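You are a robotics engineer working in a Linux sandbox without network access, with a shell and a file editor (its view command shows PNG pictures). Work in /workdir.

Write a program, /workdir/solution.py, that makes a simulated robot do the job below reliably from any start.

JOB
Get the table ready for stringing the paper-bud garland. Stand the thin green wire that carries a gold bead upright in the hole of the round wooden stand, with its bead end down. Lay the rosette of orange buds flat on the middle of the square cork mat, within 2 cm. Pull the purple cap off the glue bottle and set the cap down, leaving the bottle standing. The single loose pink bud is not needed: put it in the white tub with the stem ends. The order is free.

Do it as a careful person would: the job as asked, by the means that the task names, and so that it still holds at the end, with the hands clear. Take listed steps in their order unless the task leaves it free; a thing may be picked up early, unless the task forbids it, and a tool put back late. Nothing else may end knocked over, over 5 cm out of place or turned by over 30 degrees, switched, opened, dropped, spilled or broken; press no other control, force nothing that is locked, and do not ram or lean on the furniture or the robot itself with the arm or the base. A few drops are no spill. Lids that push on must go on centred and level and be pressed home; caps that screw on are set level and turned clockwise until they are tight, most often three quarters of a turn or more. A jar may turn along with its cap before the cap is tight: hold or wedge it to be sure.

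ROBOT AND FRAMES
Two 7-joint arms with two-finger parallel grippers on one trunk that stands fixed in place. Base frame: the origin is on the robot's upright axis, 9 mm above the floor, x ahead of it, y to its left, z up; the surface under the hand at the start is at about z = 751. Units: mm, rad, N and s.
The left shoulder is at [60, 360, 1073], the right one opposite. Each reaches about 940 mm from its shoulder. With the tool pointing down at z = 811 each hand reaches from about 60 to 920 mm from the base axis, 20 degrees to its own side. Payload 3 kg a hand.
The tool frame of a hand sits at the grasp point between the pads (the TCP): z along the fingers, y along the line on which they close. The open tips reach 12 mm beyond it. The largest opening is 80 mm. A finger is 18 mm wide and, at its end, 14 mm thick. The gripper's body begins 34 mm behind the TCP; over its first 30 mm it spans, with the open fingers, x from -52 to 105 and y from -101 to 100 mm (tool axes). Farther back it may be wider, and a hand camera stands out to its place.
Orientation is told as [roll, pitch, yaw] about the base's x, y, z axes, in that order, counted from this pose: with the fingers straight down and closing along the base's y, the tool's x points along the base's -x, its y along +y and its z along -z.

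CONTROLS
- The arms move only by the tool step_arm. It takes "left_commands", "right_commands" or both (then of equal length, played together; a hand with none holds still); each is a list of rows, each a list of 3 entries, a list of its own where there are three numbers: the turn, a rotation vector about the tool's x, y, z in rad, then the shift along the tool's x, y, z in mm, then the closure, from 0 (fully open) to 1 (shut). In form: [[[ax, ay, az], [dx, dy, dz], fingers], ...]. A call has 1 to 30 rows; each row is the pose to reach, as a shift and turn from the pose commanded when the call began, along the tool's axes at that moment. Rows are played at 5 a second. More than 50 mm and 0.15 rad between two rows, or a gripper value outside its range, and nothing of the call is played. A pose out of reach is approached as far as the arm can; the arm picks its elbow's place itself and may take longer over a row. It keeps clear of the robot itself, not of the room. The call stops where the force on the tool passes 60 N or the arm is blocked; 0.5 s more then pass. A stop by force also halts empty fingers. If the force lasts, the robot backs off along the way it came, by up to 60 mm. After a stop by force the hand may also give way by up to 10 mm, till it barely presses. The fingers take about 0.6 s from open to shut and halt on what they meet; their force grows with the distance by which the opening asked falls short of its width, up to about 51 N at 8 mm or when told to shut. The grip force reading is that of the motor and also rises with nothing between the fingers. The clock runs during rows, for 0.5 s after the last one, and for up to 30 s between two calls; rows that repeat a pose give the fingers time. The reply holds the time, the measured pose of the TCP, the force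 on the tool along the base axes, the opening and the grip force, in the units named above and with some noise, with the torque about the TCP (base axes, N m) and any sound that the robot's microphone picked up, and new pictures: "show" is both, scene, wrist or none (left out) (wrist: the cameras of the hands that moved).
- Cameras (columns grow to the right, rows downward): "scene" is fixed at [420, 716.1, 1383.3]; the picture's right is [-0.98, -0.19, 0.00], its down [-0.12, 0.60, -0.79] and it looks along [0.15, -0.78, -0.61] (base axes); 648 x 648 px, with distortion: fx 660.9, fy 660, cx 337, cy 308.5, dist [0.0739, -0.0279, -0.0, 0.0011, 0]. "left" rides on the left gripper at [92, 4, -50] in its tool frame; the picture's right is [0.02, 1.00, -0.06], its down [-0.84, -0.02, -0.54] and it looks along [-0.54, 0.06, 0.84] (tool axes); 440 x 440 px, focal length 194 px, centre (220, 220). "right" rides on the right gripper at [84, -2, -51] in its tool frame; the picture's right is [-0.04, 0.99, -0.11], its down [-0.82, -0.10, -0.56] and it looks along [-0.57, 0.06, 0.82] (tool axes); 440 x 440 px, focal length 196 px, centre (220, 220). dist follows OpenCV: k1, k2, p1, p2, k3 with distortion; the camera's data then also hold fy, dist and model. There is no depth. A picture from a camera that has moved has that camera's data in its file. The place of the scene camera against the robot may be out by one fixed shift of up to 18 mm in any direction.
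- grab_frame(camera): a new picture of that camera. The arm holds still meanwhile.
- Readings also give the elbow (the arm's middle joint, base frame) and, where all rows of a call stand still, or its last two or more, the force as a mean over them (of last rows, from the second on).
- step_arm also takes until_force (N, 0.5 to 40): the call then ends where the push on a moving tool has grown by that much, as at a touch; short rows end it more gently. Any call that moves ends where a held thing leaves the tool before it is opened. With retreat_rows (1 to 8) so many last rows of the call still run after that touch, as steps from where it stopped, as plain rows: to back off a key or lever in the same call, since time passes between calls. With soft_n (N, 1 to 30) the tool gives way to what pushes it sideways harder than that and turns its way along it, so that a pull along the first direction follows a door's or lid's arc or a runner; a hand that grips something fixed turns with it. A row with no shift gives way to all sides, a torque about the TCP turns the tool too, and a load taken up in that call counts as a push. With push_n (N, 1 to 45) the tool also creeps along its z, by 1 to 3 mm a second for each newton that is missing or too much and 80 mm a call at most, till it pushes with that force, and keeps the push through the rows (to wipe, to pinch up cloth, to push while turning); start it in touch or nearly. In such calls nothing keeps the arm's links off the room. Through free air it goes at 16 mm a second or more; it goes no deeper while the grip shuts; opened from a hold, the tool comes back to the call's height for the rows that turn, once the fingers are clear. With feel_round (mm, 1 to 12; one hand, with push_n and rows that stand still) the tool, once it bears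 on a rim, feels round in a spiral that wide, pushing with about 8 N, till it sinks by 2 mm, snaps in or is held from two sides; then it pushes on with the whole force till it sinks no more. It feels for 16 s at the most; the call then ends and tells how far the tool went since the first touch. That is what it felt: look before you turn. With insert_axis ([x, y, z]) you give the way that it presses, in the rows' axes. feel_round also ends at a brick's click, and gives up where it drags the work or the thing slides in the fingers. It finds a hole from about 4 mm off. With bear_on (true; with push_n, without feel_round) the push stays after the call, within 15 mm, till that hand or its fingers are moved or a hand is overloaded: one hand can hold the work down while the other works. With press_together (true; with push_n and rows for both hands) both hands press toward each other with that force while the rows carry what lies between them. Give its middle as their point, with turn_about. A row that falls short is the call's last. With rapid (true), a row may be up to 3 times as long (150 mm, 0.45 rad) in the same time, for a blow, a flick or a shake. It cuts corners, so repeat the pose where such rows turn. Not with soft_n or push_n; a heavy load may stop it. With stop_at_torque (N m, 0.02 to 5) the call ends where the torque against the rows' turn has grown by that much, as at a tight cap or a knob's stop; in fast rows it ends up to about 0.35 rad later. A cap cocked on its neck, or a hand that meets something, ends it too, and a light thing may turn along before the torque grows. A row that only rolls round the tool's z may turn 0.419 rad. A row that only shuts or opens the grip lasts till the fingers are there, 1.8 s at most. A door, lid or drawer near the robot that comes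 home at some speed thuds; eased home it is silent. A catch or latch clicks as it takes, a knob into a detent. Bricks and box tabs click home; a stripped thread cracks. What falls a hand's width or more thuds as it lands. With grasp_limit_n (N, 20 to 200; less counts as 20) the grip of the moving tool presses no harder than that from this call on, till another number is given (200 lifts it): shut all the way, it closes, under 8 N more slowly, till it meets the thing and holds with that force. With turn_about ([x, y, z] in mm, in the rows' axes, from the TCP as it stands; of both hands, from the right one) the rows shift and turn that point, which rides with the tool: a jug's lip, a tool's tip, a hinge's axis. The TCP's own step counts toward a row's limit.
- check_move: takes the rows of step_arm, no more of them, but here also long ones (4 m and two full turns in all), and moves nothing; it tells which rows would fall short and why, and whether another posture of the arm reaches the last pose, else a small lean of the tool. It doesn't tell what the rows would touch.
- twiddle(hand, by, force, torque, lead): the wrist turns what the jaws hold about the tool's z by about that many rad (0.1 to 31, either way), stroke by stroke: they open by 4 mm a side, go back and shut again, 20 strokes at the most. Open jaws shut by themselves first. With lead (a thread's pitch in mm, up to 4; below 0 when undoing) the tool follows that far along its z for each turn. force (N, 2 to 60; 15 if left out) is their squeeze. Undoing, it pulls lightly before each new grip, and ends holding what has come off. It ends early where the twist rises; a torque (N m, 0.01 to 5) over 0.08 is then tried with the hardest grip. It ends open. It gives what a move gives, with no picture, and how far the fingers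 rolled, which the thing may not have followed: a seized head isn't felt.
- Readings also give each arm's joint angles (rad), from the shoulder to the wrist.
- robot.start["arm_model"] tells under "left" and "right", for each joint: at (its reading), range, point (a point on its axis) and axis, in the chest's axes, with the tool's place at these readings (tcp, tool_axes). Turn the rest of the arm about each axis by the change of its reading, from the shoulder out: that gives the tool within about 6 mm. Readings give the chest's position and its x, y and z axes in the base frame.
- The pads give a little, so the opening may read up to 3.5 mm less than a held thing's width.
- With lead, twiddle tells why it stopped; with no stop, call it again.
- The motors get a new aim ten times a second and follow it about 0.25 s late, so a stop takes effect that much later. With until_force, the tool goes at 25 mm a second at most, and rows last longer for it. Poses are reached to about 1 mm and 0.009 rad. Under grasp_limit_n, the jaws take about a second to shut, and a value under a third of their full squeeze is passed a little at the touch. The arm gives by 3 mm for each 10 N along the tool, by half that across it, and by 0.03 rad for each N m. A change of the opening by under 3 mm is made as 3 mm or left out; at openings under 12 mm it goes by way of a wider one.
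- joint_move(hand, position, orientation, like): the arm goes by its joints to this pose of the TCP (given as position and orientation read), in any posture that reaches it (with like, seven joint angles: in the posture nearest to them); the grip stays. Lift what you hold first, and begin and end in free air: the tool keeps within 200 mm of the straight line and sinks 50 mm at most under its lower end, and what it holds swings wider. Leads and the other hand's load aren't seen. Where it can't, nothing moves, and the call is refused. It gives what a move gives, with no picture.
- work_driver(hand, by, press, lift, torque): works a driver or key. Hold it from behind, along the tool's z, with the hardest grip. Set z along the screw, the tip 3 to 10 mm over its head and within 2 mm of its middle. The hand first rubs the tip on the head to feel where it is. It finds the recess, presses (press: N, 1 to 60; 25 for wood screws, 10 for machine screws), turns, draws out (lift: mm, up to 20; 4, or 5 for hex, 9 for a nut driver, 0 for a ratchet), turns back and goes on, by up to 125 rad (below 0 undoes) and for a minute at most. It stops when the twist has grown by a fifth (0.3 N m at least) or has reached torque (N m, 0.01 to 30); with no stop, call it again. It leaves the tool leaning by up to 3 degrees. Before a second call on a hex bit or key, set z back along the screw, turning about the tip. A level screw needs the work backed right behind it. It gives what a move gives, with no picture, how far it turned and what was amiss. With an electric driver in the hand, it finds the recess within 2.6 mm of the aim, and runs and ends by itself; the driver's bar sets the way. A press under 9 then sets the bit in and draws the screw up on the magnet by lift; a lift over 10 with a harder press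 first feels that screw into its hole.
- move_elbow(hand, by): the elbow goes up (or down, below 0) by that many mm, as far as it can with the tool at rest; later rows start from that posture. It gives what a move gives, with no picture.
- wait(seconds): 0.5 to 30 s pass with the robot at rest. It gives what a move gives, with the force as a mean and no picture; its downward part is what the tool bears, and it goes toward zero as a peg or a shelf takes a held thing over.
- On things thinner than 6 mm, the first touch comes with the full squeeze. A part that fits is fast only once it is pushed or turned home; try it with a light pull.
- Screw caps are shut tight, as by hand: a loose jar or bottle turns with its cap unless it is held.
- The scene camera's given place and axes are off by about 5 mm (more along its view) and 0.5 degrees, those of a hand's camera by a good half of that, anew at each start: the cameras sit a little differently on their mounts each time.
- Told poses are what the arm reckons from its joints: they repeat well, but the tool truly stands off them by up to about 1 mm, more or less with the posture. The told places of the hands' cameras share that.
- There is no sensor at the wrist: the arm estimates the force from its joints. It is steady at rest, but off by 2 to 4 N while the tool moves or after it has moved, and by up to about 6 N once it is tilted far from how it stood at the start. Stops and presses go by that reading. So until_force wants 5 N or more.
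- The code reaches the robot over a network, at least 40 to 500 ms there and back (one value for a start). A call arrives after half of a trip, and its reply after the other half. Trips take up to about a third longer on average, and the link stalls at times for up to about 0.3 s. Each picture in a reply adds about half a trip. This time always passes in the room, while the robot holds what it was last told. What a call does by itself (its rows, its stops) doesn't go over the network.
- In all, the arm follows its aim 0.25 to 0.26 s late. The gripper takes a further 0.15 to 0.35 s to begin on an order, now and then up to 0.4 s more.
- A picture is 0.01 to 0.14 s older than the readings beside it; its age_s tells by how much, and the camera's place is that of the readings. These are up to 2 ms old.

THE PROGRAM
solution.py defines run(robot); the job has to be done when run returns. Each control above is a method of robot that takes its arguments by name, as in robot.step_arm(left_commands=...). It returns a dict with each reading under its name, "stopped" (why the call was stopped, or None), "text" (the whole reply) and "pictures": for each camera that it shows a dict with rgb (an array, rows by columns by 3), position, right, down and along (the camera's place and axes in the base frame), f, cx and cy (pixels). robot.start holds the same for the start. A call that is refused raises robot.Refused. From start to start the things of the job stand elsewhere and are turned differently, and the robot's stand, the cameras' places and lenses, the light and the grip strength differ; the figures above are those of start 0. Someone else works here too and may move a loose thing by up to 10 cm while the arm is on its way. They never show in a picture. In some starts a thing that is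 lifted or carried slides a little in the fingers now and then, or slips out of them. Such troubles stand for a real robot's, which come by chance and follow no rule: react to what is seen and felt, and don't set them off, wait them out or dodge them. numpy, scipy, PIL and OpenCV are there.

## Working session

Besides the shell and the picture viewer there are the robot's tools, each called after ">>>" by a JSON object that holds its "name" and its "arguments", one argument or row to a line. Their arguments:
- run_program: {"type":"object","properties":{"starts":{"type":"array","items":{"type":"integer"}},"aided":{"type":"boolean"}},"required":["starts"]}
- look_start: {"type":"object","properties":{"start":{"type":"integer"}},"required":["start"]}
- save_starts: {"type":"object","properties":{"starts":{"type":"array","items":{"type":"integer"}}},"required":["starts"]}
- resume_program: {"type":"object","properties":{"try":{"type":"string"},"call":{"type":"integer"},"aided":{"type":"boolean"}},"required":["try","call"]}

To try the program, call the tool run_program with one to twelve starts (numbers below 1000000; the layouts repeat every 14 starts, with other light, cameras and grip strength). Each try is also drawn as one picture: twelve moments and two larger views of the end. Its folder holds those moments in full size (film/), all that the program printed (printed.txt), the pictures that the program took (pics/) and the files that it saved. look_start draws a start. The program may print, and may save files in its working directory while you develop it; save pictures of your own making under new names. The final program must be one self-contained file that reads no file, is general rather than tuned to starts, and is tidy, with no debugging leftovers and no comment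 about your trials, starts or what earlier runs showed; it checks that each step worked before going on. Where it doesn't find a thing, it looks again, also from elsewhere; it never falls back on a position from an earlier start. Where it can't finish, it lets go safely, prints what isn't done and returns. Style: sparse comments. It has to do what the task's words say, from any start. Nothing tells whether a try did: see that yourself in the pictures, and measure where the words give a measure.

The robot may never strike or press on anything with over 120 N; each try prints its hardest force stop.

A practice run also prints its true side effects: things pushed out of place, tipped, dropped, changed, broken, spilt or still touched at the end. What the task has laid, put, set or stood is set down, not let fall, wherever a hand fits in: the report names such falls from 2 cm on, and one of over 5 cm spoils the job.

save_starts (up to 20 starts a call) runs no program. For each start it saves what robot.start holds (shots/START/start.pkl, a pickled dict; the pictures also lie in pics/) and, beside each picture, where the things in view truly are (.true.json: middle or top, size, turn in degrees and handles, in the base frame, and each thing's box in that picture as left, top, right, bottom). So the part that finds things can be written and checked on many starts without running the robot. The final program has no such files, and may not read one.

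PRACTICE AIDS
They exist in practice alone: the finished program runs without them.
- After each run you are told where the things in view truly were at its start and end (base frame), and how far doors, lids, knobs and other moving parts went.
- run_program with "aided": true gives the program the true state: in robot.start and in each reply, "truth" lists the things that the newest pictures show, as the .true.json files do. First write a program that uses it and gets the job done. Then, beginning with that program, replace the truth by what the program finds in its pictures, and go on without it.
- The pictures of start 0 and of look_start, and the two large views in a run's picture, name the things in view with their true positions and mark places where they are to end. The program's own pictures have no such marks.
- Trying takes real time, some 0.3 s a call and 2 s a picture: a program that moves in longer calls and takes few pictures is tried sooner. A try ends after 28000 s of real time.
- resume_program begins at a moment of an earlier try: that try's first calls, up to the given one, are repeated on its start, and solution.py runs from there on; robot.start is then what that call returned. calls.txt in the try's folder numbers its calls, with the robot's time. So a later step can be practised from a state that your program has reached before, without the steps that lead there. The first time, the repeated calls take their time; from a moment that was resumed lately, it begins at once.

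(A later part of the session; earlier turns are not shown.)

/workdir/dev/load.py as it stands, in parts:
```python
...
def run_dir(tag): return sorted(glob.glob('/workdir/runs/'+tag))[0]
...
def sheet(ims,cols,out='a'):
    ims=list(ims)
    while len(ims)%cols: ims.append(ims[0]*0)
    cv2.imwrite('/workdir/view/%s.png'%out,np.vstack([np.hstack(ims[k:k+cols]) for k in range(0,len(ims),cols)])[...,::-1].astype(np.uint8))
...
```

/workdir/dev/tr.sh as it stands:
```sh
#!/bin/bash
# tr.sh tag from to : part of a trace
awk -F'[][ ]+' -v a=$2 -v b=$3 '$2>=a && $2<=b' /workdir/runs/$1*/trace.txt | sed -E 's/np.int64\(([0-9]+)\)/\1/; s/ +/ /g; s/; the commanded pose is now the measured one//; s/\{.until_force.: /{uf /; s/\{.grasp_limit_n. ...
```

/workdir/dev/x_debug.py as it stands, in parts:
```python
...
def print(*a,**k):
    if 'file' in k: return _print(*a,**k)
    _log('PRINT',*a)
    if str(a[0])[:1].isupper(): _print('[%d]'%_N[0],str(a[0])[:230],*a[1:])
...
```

```bash
cd /workdir && dev/tr.sh 011_start9 44 120 | grep -v "pic '" | grep -v "locate \(mat\|tub\|stand\|bottle\|bud\|wire\)" | cut -c1-130 | awk '!/ [lr] [0-9]+ \[.*(10[0-9][0-9]|11[0-9][0-9])\.?[0-9]?\] gap/' ; dev/tr.sh 011_start4 66 95 | grep -v "pic '" | cut -c1-140 | tail -32
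```

```text
44 l 4 [ 420.5 -132.2 824. ] gap 79.8 0.0 F [ 1.2 0.4 -2.6] q [ 0.9 0.5 0. 2. -0. 0.6 0.9] 
45 l 4 [ 420.5 -131.7 910.7] gap 79.8 0.1 F [ 1.3 0.6 -0.3] q [ 0.9 0.4 0. 2. -0. 0.8 0.9] 
45 >> survey
53 < locate rosette ([432.9, -82.4], -4.5, 0, 1.0) (0.2s)
53 >> transfer rosette mat
53 < grasp_plan rosette left None (0.0s)
53 < laying_plan left mat rosette ('left', 9.0, 3, [0.7, 0.9, 0.0, 1.4, -0.0, 0.9, -2.6]) (0.0s)
53 < grasp_plan rosette right None (0.0s)
53 < laying_plan right mat rosette ('right', 7.3, 3, [0.4, 0.6, 0.1, 1.9, -0.1, 0.6, -2.6]) (0.0s)
53 < grasp_plan rosette left bottle ('left', 15.4, 4, [0.9, 0.3, -0.0, 2.1, 0.0, 0.7, -2.4]) (0.1s)
53 < laying_plan left mat rosette bottle ('left', 7.6, 8, [0.7, 0.9, 0.0, 1.4, -0.0, 0.9, 0.1]) (0.1s)
53 < grasp_plan rosette right bottle ('right', 14.7, 3, [0.6, 0.0, 0.0, 2.5, -0.0, 0.6, -1.6]) (0.1s)
53 < laying_plan right mat rosette bottle ('right', 6.0, 11, [0.4, 0.6, 0.0, 1.9, -0.0, 0.6, -0.5]) (0.1s)
53 >> move_bottle_aside
53 < carrying_plan ('right', 29.0, 18, [0.5, 0.1, 0.0, 2.2, -0.0, 0.8, -1.0]) (0.3s)
53 >> carry_bottle
53 < carrying_plan ('right', 29.0, 18, [0.5, 0.1, 0.0, 2.2, -0.0, 0.8, -1.0]) (0.3s)
54 r 15 [522.6 -75. 956.7] gap 56.1 0.1 F [-1.2 -1.1 1.2] q [ 0.2 0.1 0.3 2.2 -0.1 0.8 -1. ] 
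55 r 2 [520.9 -73.2 957.3] gap 56.1 0.1 F [-1.4 -0.4 1.5] q [ 0.2 0.1 0.3 2.2 -0.1 0.8 -1. ] 
57 r 3 [519.9 -74. 912.3] gap 56.1 0.0 F [0.3 0.6 0.5] q [ 0.2 0.2 0.3 2.2 -0.1 0.7 -0.9] 
59 r 8 {uf 8} [519.4 -74.2 863.1] gap 56.1 0.0 F [1. 1.1 1.1] q [ 0.2 0.3 0.3 2.3 -0.2 0.6 -0.9] 
60 r 4 {gl 30} [519.5 -74.2 863.2] gap 21.0 25.2 F [1.3 1. 1.1] q [ 0.2 0.3 0.3 2.3 -0.2 0.6 -0.9] 
61 r 3 [519.1 -74.1 873.9] gap 21.0 26.3 F [-0.5 1. -1. ] q [ 0.2 0.3 0.3 2.3 -0.2 0.6 -0.9] 
61 truth bottle [520.0, -74.0, 833.0] 97.0 0 inhand [ 0.1 -1. 40.9]
61 truth cap [520.0, -74.0, 887.0] 97.0 0 
62 r 16 [ 441.5 -301. 874.2] gap 21.0 25.6 F [ 0.5 0.2 -0.1] q [-0. -0.1 0.2 2.8 0. 0.4 -1.4] 
62 truth bottle [442.0, -301.0, 833.0] 98.0 0 inhand [-0.1 -0.5 41.2]
62 truth cap [442.0, -301.0, 887.0] 98.0 0 
63 r 2 [ 440.4 -300. 874.7] gap 21.0 25.8 F [ 0.8 -0.1 -0.2] q [-0. -0.1 0.2 2.8 0. 0.4 -1.4] 
63 truth bottle [441.0, -300.0, 834.0] 98.0 0 inhand [ 0. -0.6 40.7]
63 truth cap [440.0, -300.0, 887.0] 98.0 0 
64 r 10 {uf 5} [ 440.8 -299.6 862.9] gap 21.0 25.9 F [0.1 0.3 0.3] q [-0. -0. 0.2 2.8 0. 0.4 -1.4] TOUCH
64 truth bottle [441.0, -299.0, 822.0] 98.0 0 inhand [-0.6 -0.2 40.9]
64 truth cap [441.0, -299.0, 876.0] 98.0 0 
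64 < touch_down right 0.5 (5.9s)
65 r 5 [ 439.6 -299.4 863. ] gap 55.9 0.1 F [0. 0.3 0.2] q [-0. -0. 0.2 2.8 0. 0.4 -1.4] 
66 r 6 [ 440.1 -300.3 957.2] gap 55.9 0.0 F [ 0.9 0.7 -0.3] q [ 0. -0.3 0.2 2.7 0.1 0.7 -1.5] 
67 < grasp_plan rosette left ('left', 15.4, 4, [0.9, 0.3, -0.0, 2.1, 0.0, 0.7, -2.4]) (0.1s)
67 < laying_plan left mat rosette ('left', 7.6, 8, [0.7, 0.9, 0.0, 1.4, -0.0, 0.9, 0.1]) (0.1s)
67 < grasp_plan rosette right ('right', 13.3, 4, [0.7, 0.0, -0.0, 2.5, 0.0, 0.6, -2.4]) (0.1s)
67 < laying_plan right mat rosette ('right', 5.3, 1, [0.4, 0.6, 0.1, 1.9, -0.1, 0.6, -1.5]) (0.1s)
67 < grasp_plan rosette right ('right', 13.3, 4, [0.7, 0.0, -0.0, 2.5, 0.0, 0.6, -2.4]) (0.1s)
68 r 15 [432.7 -82. 911. ] gap 75.8 0.0 F [0.1 0.7 0.7] q [ 0.3 0. 0.3 2.5 -0. 0.6 -2.4] 
69 r 2 [432.8 -82.3 910.2] gap 75.8 0.1 F [0.3 0.5 0.8] q [ 0.3 0. 0.3 2.5 -0. 0.6 -2.4] 
70 < locate rosette ([432.0, -83.0], -4.0, 0, 1.0) (0.0s)
71 r 4 [432.3 -83.1 822.1] gap 75.8 0.1 F [-0.6 1.4 1.9] q [ 0.4 0.3 0.2 2.5 -0.2 0.4 -2.3] 
72 < locate rosette ([432.1, -83.4], -4.2, 0, 1.0) (0.0s)
73 r 4 [432.5 -84.1 781.4] gap 75.8 0.1 F [-0.3 0.7 0.9] q [ 0.4 0.4 0.2 2.5 -0.3 0.3 -2.3] 
74 r 8 {uf 5} [432.9 -83.9 772.6] gap 75.8 0.1 F [0.1 1. 1.2] q [ 0.4 0.4 0.2 2.5 -0.3 0.3 -2.2] TOUCH
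74 < touch_down right 0.20000000000015916 (3.7s)
75 r 2 [432.8 -83.9 773.4] gap 75.8 0.1 F [0.1 0.6 0.7] q [ 0.4 0.4 0.2 2.5 -0.3 0.3 -2.2] 
76 r 4 [432.8 -83.7 773.1] gap 50.8 1.2 F [0.5 0.2 0.6] q [ 0.4 0.4 0.2 2.5 -0.3 0.3 -2.2] 
77 r 4 [432.8 -83.6 773.3] gap 47.9 1.1 F [0.5 0.2 0.5] q [ 0.4 0.4 0.2 2.5 -0.3 0.3 -2.2] 
78 r 4 [432.8 -83.6 773.5] gap 37.8 5.7 F [0.5 0.1 0.4] q [ 0.4 0.4 0.2 2.5 -0.3 0.3 -2.2] 
79 r 6 [432.5 -83.8 822.4] gap 45.1 0.1 F [0. 1.3 0.1] q [ 0.3 0.3 0.3 2.5 -0.2 0.4 -2.3] 
79 < laying_plan right mat ('right', 4.7, 3, [0.4, 0.6, 0.1, 1.9, -0.1, 0.6, -2.6]) (0.1s)
80 r 9 [630.4 -94.3 822.1] gap 45.1 0.0 F [-0.7 -0.9 0.3] q [ 0.2 0.6 0.2 1.9 -0.2 0.7 -2.5] 
81 r 2 [629.1 -95. 823. ] gap 45.1 0.1 F [-0.2 0.1 0.5] q [ 0.3 0.6 0.2 1.9 -0.2 0.6 -2.5] 
83 r 3 [629.2 -94.4 798.1] gap 45.1 0.0 F [0.6 0.7 1.3] q [ 0.3 0.7 0.2 1.9 -0.2 0.6 -2.5] 
84 r 14 {uf 5} [629.8 -94.6 778.4] gap 45.1 0.1 F [-0.2 1.1 1.4] q [ 0.3 0.7 0.2 1.9 -0.2 0.6 -2.5] TOUCH
84 < touch_down right -0.20000000000015916 (5.1s)
85 r 2 [629.8 -94.4 779.6] gap 45.1 0.0 F [0.1 0.9 1. ] q [ 0.3 0.7 0.2 1.9 -0.2 0.6 -2.5] 
86 r 5 [629.8 -94.5 779.6] gap 63.2 0.1 F [0.1 0.9 1.1] q [ 0.3 0.7 0.2 1.9 -0.2 0.6 -2.5] 
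87 r 4 [629.7 -94.6 824.4] gap 63.2 0.0 F [1. 0.5 0.5] q [ 0.2 0.6 0.2 1.9 -0.2 0.7 -2.5] 
88 r 4 [629.8 -94.9 910.9] gap 63.2 0.0 F [0.1 1.3 1.5] q [ 0.2 0.4 0.2 1.9 -0.1 0.8 -2.5] 
90 < locate rosette None (0.0s)
91 r 2 [629.5 -94.4 951.4] gap 63.2 0.1 F [0.1 1.2 1.7] q [ 0.2 0.4 0.3 1.9 -0.1 0.9 -2.5] 
92 < locate rosette None (0.0s)
92 PRINT Could not lay the rosette on the mat: the rosette is not where it was.
92 >> recover
93 r 5 [629.5 -94.4 950.9] gap 80.0 0.2 F [0.1 1.1 1.8] q [ 0.2 0.4 0.3 1.9 -0.1 0.9 -2.5] 
94 r 4 [629.2 -94.3 995.6] gap 80.0 0.1 F [-0.1 1.2 1.3] q [ 0.2 0.3 0.3 1.8 -0.1 1. -2.5] 
94 >> survey
103 < locate rosette ([432.2, -82.4], -5.4, 0, 1.0) (0.2s)
103 >> transfer rosette mat
103 < grasp_plan rosette left ('left', 14.8, 4, [0.9, 0.3, -0.0, 2.1, 0.0, 0.7, -2.4]) (0.1s)
103 < laying_plan left mat rosette ('left', 7.7, 8, [0.7, 0.9, 0.0, 1.4, -0.0, 0.9, 0.0]) (0.1s)
103 < grasp_plan rosette right ('right', 14.1, 4, [0.6, 0.0, 0.0, 2.5, -0.0, 0.6, -2.4]) (0.1s)
103 < laying_plan right mat rosette ('right', 5.9, 11, [0.4, 0.6, 0.1, 1.9, -0.0, 0.6, -0.5]) (0.1s)
103 < grasp_plan rosette right ('right', 14.1, 4, [0.6, 0.0, 0.0, 2.5, -0.0, 0.6, -2.4]) (0.1s)
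105 r 14 [432.7 -81.6 910.1] gap 76.0 0.2 F [0.2 1. 1.4] q [ 0.5 0. 0.1 2.5 -0. 0.6 -2.4] 
106 r 2 [432. -83. 910.2] gap 76.0 0.0 F [0.1 0.9 1.4] q [ 0.5 0. 0.1 2.5 -0. 0.6 -2.4] 
107 < locate rosette ([431.2, -83.6], -4.2, 0, 1.0) (0.0s)
108 r 4 [431.2 -83. 822.7] gap 76.0 0.1 F [1.3 0.9 0.6] q [ 0.5 0.3 0.1 2.5 -0.1 0.4 -2.4] 
109 < locate rosette ([431.2, -84.0], -4.2, 0, 1.0) (0.0s)
110 r 4 [431.9 -84.3 781.6] gap 76.0 0.0 F [0.6 0.5 0.7] q [ 0.5 0.4 0.1 2.5 -0.1 0.3 -2.3] 
111 r 7 {uf 5} [432. -83.8 772.7] gap 76.0 0.0 F [-0.3 0.6 1.9] q [ 0.5 0.4 0.1 2.5 -0.1 0.2 -2.3] TOUCH
111 < touch_down right 0.09999999999990905 (4.0s)
112 r 2 [431.8 -83.8 773.6] gap 76.0 0.1 F [-0.5 0.5 1.4] q [ 0.5 0.4 0.1 2.5 -0.1 0.2 -2.3] 
113 r 4 [431.8 -83.8 773.4] gap 51.0 0.1 F [-0.4 0.6 1.4] q [ 0.5 0.4 0.1 2.5 -0.1 0.2 -2.3] 
114 r 4 [431.8 -83.7 773.5] gap 48.3 1.1 F [-0.4 0.6 1.4] q [ 0.5 0.4 0.1 2.5 -0.1 0.2 -2.3] 
115 r 4 [431.8 -83.7 773.6] gap 43.5 1.0 F [-0.4 0.7 1.7] q [ 0.5 0.4 0.1 2.5 -0.1 0.2 -2.3] 
116 r 4 [431.8 -83.6 773.2] gap 33.4 4.8 F [-0.5 1. 2.1] q [ 0.5 0.4 0.1 2.5 -0.1 0.2 -2.3] 
116 PRINT Could not lay the rosette on the mat: the fingers did not shut on the rosette.
116 >> recover
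117 r 5 [431.8 -83.6 773.1] gap 58.8 0.0 F [-0.6 1.1 2. ] q [ 0.5 0.4 0.1 2.5 -0.1 0.2 -2.3] 
118 r 4 [431.5 -84.2 818.1] gap 58.8 0.0 F [-0.8 1.2 1.2] q [ 0.5 0.3 0.1 2.5 -0.1 0.4 -2.4] 
119 r 4 [431.8 -84. 910.8] gap 58.8 0.1 F [0.3 2.1 0.7] q [ 0.5 0. 0.2 2.5 -0. 0.6 -2.4] 
119 >> survey
75 < locate bottle ([643.2, -230.0], 0.0, 0, 0.98) (0.1s)
75 < locate rosette ([449.4, -54.7], 7.5, 0, 1.0) (0.2s)
75 < locate bud ([712.4, 149.5], -115.3, 3, 1.0) (0.0s)
75 < locate wire ([527.4, 55.3], 3.5, 0, 0.97) (0.0s)
75 >> transfer rosette mat
75 < grasp_plan rosette left ('left', 13.3, 6, [0.8, 0.3, -0.0, 2.1, 0.0, 0.7, -0.6]) (0.1s)
75 < laying_plan left mat rosette ('left', 6.3, 8, [0.5, 0.9, 0.0, 1.3, -0.0, 0.9, -0.0]) (0.1s)
75 < grasp_plan rosette right ('right', 12.1, 2, [0.7, 0.1, -0.0, 2.4, 0.0, 0.6, -1.0]) (0.1s)
75 < laying_plan right mat rosette ('right', 6.2, 10, [0.5, 0.8, 0.0, 1.5, -0.0, 0.8, 0.0]) (0.1s)
75 < grasp_plan rosette right ('right', 12.1, 2, [0.7, 0.1, -0.0, 2.4, 0.0, 0.6, -1.0]) (0.1s)
76 r 17 [450.2 -54.3 915.9] gap 76.0 0.1 F [-1. -1.8 -0.1] q [ 0.3 0.1 0.4 2.4 -0.1 0.6 -1. ] 
77 r 2 [449.4 -55.6 917.4] gap 76.0 0.0 F [-0.9 -1.1 -0.4] q [ 0.3 0.1 0.4 2.4 -0.1 0.7 -1. ] 
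78 < locate rosette ([448.6, -55.0], 7.1, 0, 1.0) (0.0s)
79 r 4 [449. -54.7 828.5] gap 76.0 0.1 F [-0.1 -1.6 1.3] q [ 0.3 0.3 0.3 2.4 -0.2 0.4 -0.9] 
80 < locate rosette ([449.8, -55.0], 7.5, 0, 1.0) (0.0s)
81 r 4 [450.2 -54.9 787.9] gap 76.0 0.1 F [ 0.3 -2.3 0.9] q [ 0.4 0.4 0.2 2.4 -0.3 0.4 -0.8] 
82 r 7 {uf 5} [450.1 -54.7 778.5] gap 76.0 0.2 F [ 0.4 -2.3 1.1] q [ 0.4 0.5 0.2 2.4 -0.3 0.3 -0.8] TOUCH
82 < touch_down right -0.39999999999997726 (2.9s)
83 r 2 [450.1 -54.7 779.6] gap 76.0 0.1 F [ 0.8 -1.8 0.3] q [ 0.4 0.5 0.2 2.4 -0.3 0.3 -0.8] 
84 r 4 [450.1 -54.7 779.6] gap 51.2 1.0 F [ 0.6 -1.8 0.2] q [ 0.4 0.5 0.2 2.4 -0.3 0.3 -0.8] 
85 r 4 [450.1 -54.7 779.6] gap 48.1 2.0 F [ 0.8 -1.8 0.4] q [ 0.4 0.5 0.2 2.4 -0.3 0.3 -0.8] stopped in row 4 (right hand): the held thing l
85 PRINT Could not lay the rosette on the mat: the right hand stopped in row 4 (right hand): the held thing left the tool.
85 >> recover
86 r 5 [450.1 -54.6 779.6] gap 73.1 0.1 F [ 0.8 -1.8 0.2] q [ 0.4 0.5 0.2 2.4 -0.3 0.3 -0.8] 
87 r 4 [449.9 -54.4 825.3] gap 73.1 0.1 F [-0.4 -2.6 -0.4] q [ 0.3 0.3 0.3 2.4 -0.2 0.4 -0.9] 
88 r 4 [449.7 -54.8 916.4] gap 73.1 0.2 F [-0.9 -1.5 0.2] q [ 0.3 0.1 0.4 2.4 -0.1 0.6 -1. ] 
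88 >> survey
89 r 17 [ 399.8 -430. 1087.1] gap 80.0 0.0 F [ 1.3 -1.1 -0.9] q [-0.3 -0.7 0. 2.6 0. 1.2 -0.2] 
90 l 8 [ 520.3 190.1 1037. ] gap 79.8 0.0 F [-0.8 1.5 -0.4] q [0. 0.1 0.3 2. 0.1 1.4 0.3] 
90 r 8 [ 520.1 -190.9 1034.6] gap 80.0 0.0 F [-1.4 -1.8 -0.7] q [-0.1 0.1 0.4 2. 0.1 1.4 0.3] 
93 l 6 [ 720.5 170. 1115.9] gap 79.8 0.1 F [-1. 1. -0.5] q [ 0.1 0.5 0.2 1.2 -0.1 1.5 0.3] 
93 r 6 [ 720.2 -169.6 1116.2] gap 80.0 0.0 F [-1.1 -2.4 -0.3] q [ 0. 0.5 0.3 1.2 -0.1 1.5 0.4] 
```

```bash
cd /workdir && cat > solution.py <<'E'
def run(robot):
    def T(r):
        t=r.get('truth') or []; t=t['things'] if isinstance(t,dict) else t
        return [(x['centre'],x['yaw'],x['tilt']) for x in t if x['name']=='bud rosette' and x['centre'][0]<600]
    def S(tag,r): print(tag,r['t'],r['right_position'][2],r['right_finger_gap'],r['right_grasp_force'],(r['stopped'] or '')[:60][30:],T(r))
    for g in (51,48,45):
        S(g,robot.step_arm(right_commands=[[[0,0,0],[0,0,0],1-g/80]]*4))
        for k in range(3): S(' w',robot.wait(seconds=.5))
        robot.grab_frame(camera='right')
    S('lift',robot.step_arm(right_commands=[[[0,0,0],[0,0,-10*k],1-45/80] for k in (1,2,3)]))
    S(' w',robot.wait(seconds=.5));robot.grab_frame(camera='right')
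E
```

```text
(no output)
```

>>> {"name": "resume_program", "arguments": {
  "try": "011_start9",
  "call": 75,
  "aided": true
}}

```text
start 9: the program ran to its end; ended at 170 s after 18 calls; force stops 0; side effects: rosette is still touched; picture: runs/012_start9/film.png
truly, at the start (base frame, mm): garland wire middle [455.0, 17.0, 764.0], turned -107.0 degrees; wire stand middle [604.0, -267.0, 774.0], turned -1.0 degrees; bud rosette middle [420.0, -132.0, 764.0], turned -96.0 degrees; cork mat top [630.0, -95.0, 766.0], turned -99.0 degrees; glue bottle middle [520.0, -74.0, 822.0], turned 98.0 degrees; dyed paper bud middle [553.0, 314.0, 763.0], turned 89.0 degrees; white tub middle [675.0, 89.0, 776.0], turned -70.0 degrees; glue cap middle [520.0, -74.0, 876.0], turned 98.0 degrees; awl middle [562.0, -418.0, 767.0], turned -95.0 degrees; desk fan vanes middle [916.0, -408.0, 951.0], turned to 0.0 degrees (shut 0.0, open 180.0); bud rosette middle [782.0, -274.0, 768.0], turned -95.0 degrees; bud rosette middle [777.0, -340.0, 768.0], turned -78.0 degrees; cork mat middle [630.0, -95.0, 763.0], turned -96.0 degrees; steel tray middle [809.0, -310.0, 767.0], turned -95.0 degrees; medium-stemmed paper bud middle [751.0, 236.0, 768.0], turned 54.0 degrees; bud rosette middle [842.0, -281.0, 768.0], turned -61.0 degrees
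truly, at the end (base frame, mm): garland wire middle [455.0, 17.0, 764.0], turned -107.0 degrees; wire stand middle [604.0, -267.0, 774.0], turned -1.0 degrees; bud rosette middle [433.0, -84.0, 794.0], turned -96.0 degrees; cork mat top [630.0, -95.0, 766.0], turned -99.0 degrees; glue bottle middle [441.0, -299.0, 822.0], turned 98.0 degrees; dyed paper bud middle [677.0, 103.0, 764.0], turned 81.0 degrees; white tub middle [675.0, 89.0, 776.0], turned -70.0 degrees; cork mat middle [630.0, -95.0, 763.0], turned -96.0 degrees; glue cap middle [441.0, -299.0, 876.0], turned 98.0 degrees; printed card disc middle [716.0, 3.0, 760.0], turned -95.0 degrees; white card disc middle [723.0, 6.0, 761.0], turned -56.0 degrees; white card disc middle [752.0, -17.0, 760.0], turned -99.0 degrees; white card disc middle [743.0, 23.0, 760.0], turned -95.0 degrees; awl middle [562.0, -418.0, 767.0], turned -95.0 degrees; white card disc middle [750.0, 12.0, 761.0], turned -95.0 degrees; printed card disc middle [784.0, -35.0, 760.0], turned -86.0 degrees
truly, parts that move: desk fan vanes turns from 0 (shut) to 180 (open) degrees: 0 at the start, 0 to 0 on the way, 0 at the end
51 147.2 773.3 50.8 0.7  [([433.0, -84.0, 764.0], -96.0, 0)]
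 w 148.6 773.3 50.8 0.8  [([433.0, -84.0, 764.0], -96.0, 0)]
 w 150.1 773.3 50.8 0.3  [([433.0, -84.0, 764.0], -96.0, 0)]
 w 151.5 773.3 50.8 0.8  [([433.0, -84.0, 764.0], -96.0, 0)]
48 154.2 773.4 47.9 1.0  [([433.0, -84.0, 764.0], -96.0, 0)]
 w 155.7 773.4 47.7 0.8  [([433.0, -84.0, 764.0], -96.0, 0)]
 w 157.1 773.4 47.9 0.8  [([433.0, -84.0, 764.0], -96.0, 0)]
 w 158.6 773.4 47.9 1.0  [([433.0, -84.0, 764.0], -96.0, 0)]
45 161.6 773.5 43.7 0.9  [([433.0, -84.0, 764.0], -96.0, 0)]
 w 162.9 773.5 43.7 2.1  [([433.0, -84.0, 764.0], -96.0, 0)]
 w 164.4 773.5 43.7 2.7  [([433.0, -84.0, 764.0], -96.0, 0)]
 w 165.7 773.5 43.7 2.0  [([433.0, -84.0, 764.0], -96.0, 0)]
lift 167.8 803.4 43.7 1.7  [([432.0, -84.0, 794.0], -96.0, 0)]
 w 169.2 803.2 43.7 1.6  [([433.0, -84.0, 794.0], -96.0, 0)]
```

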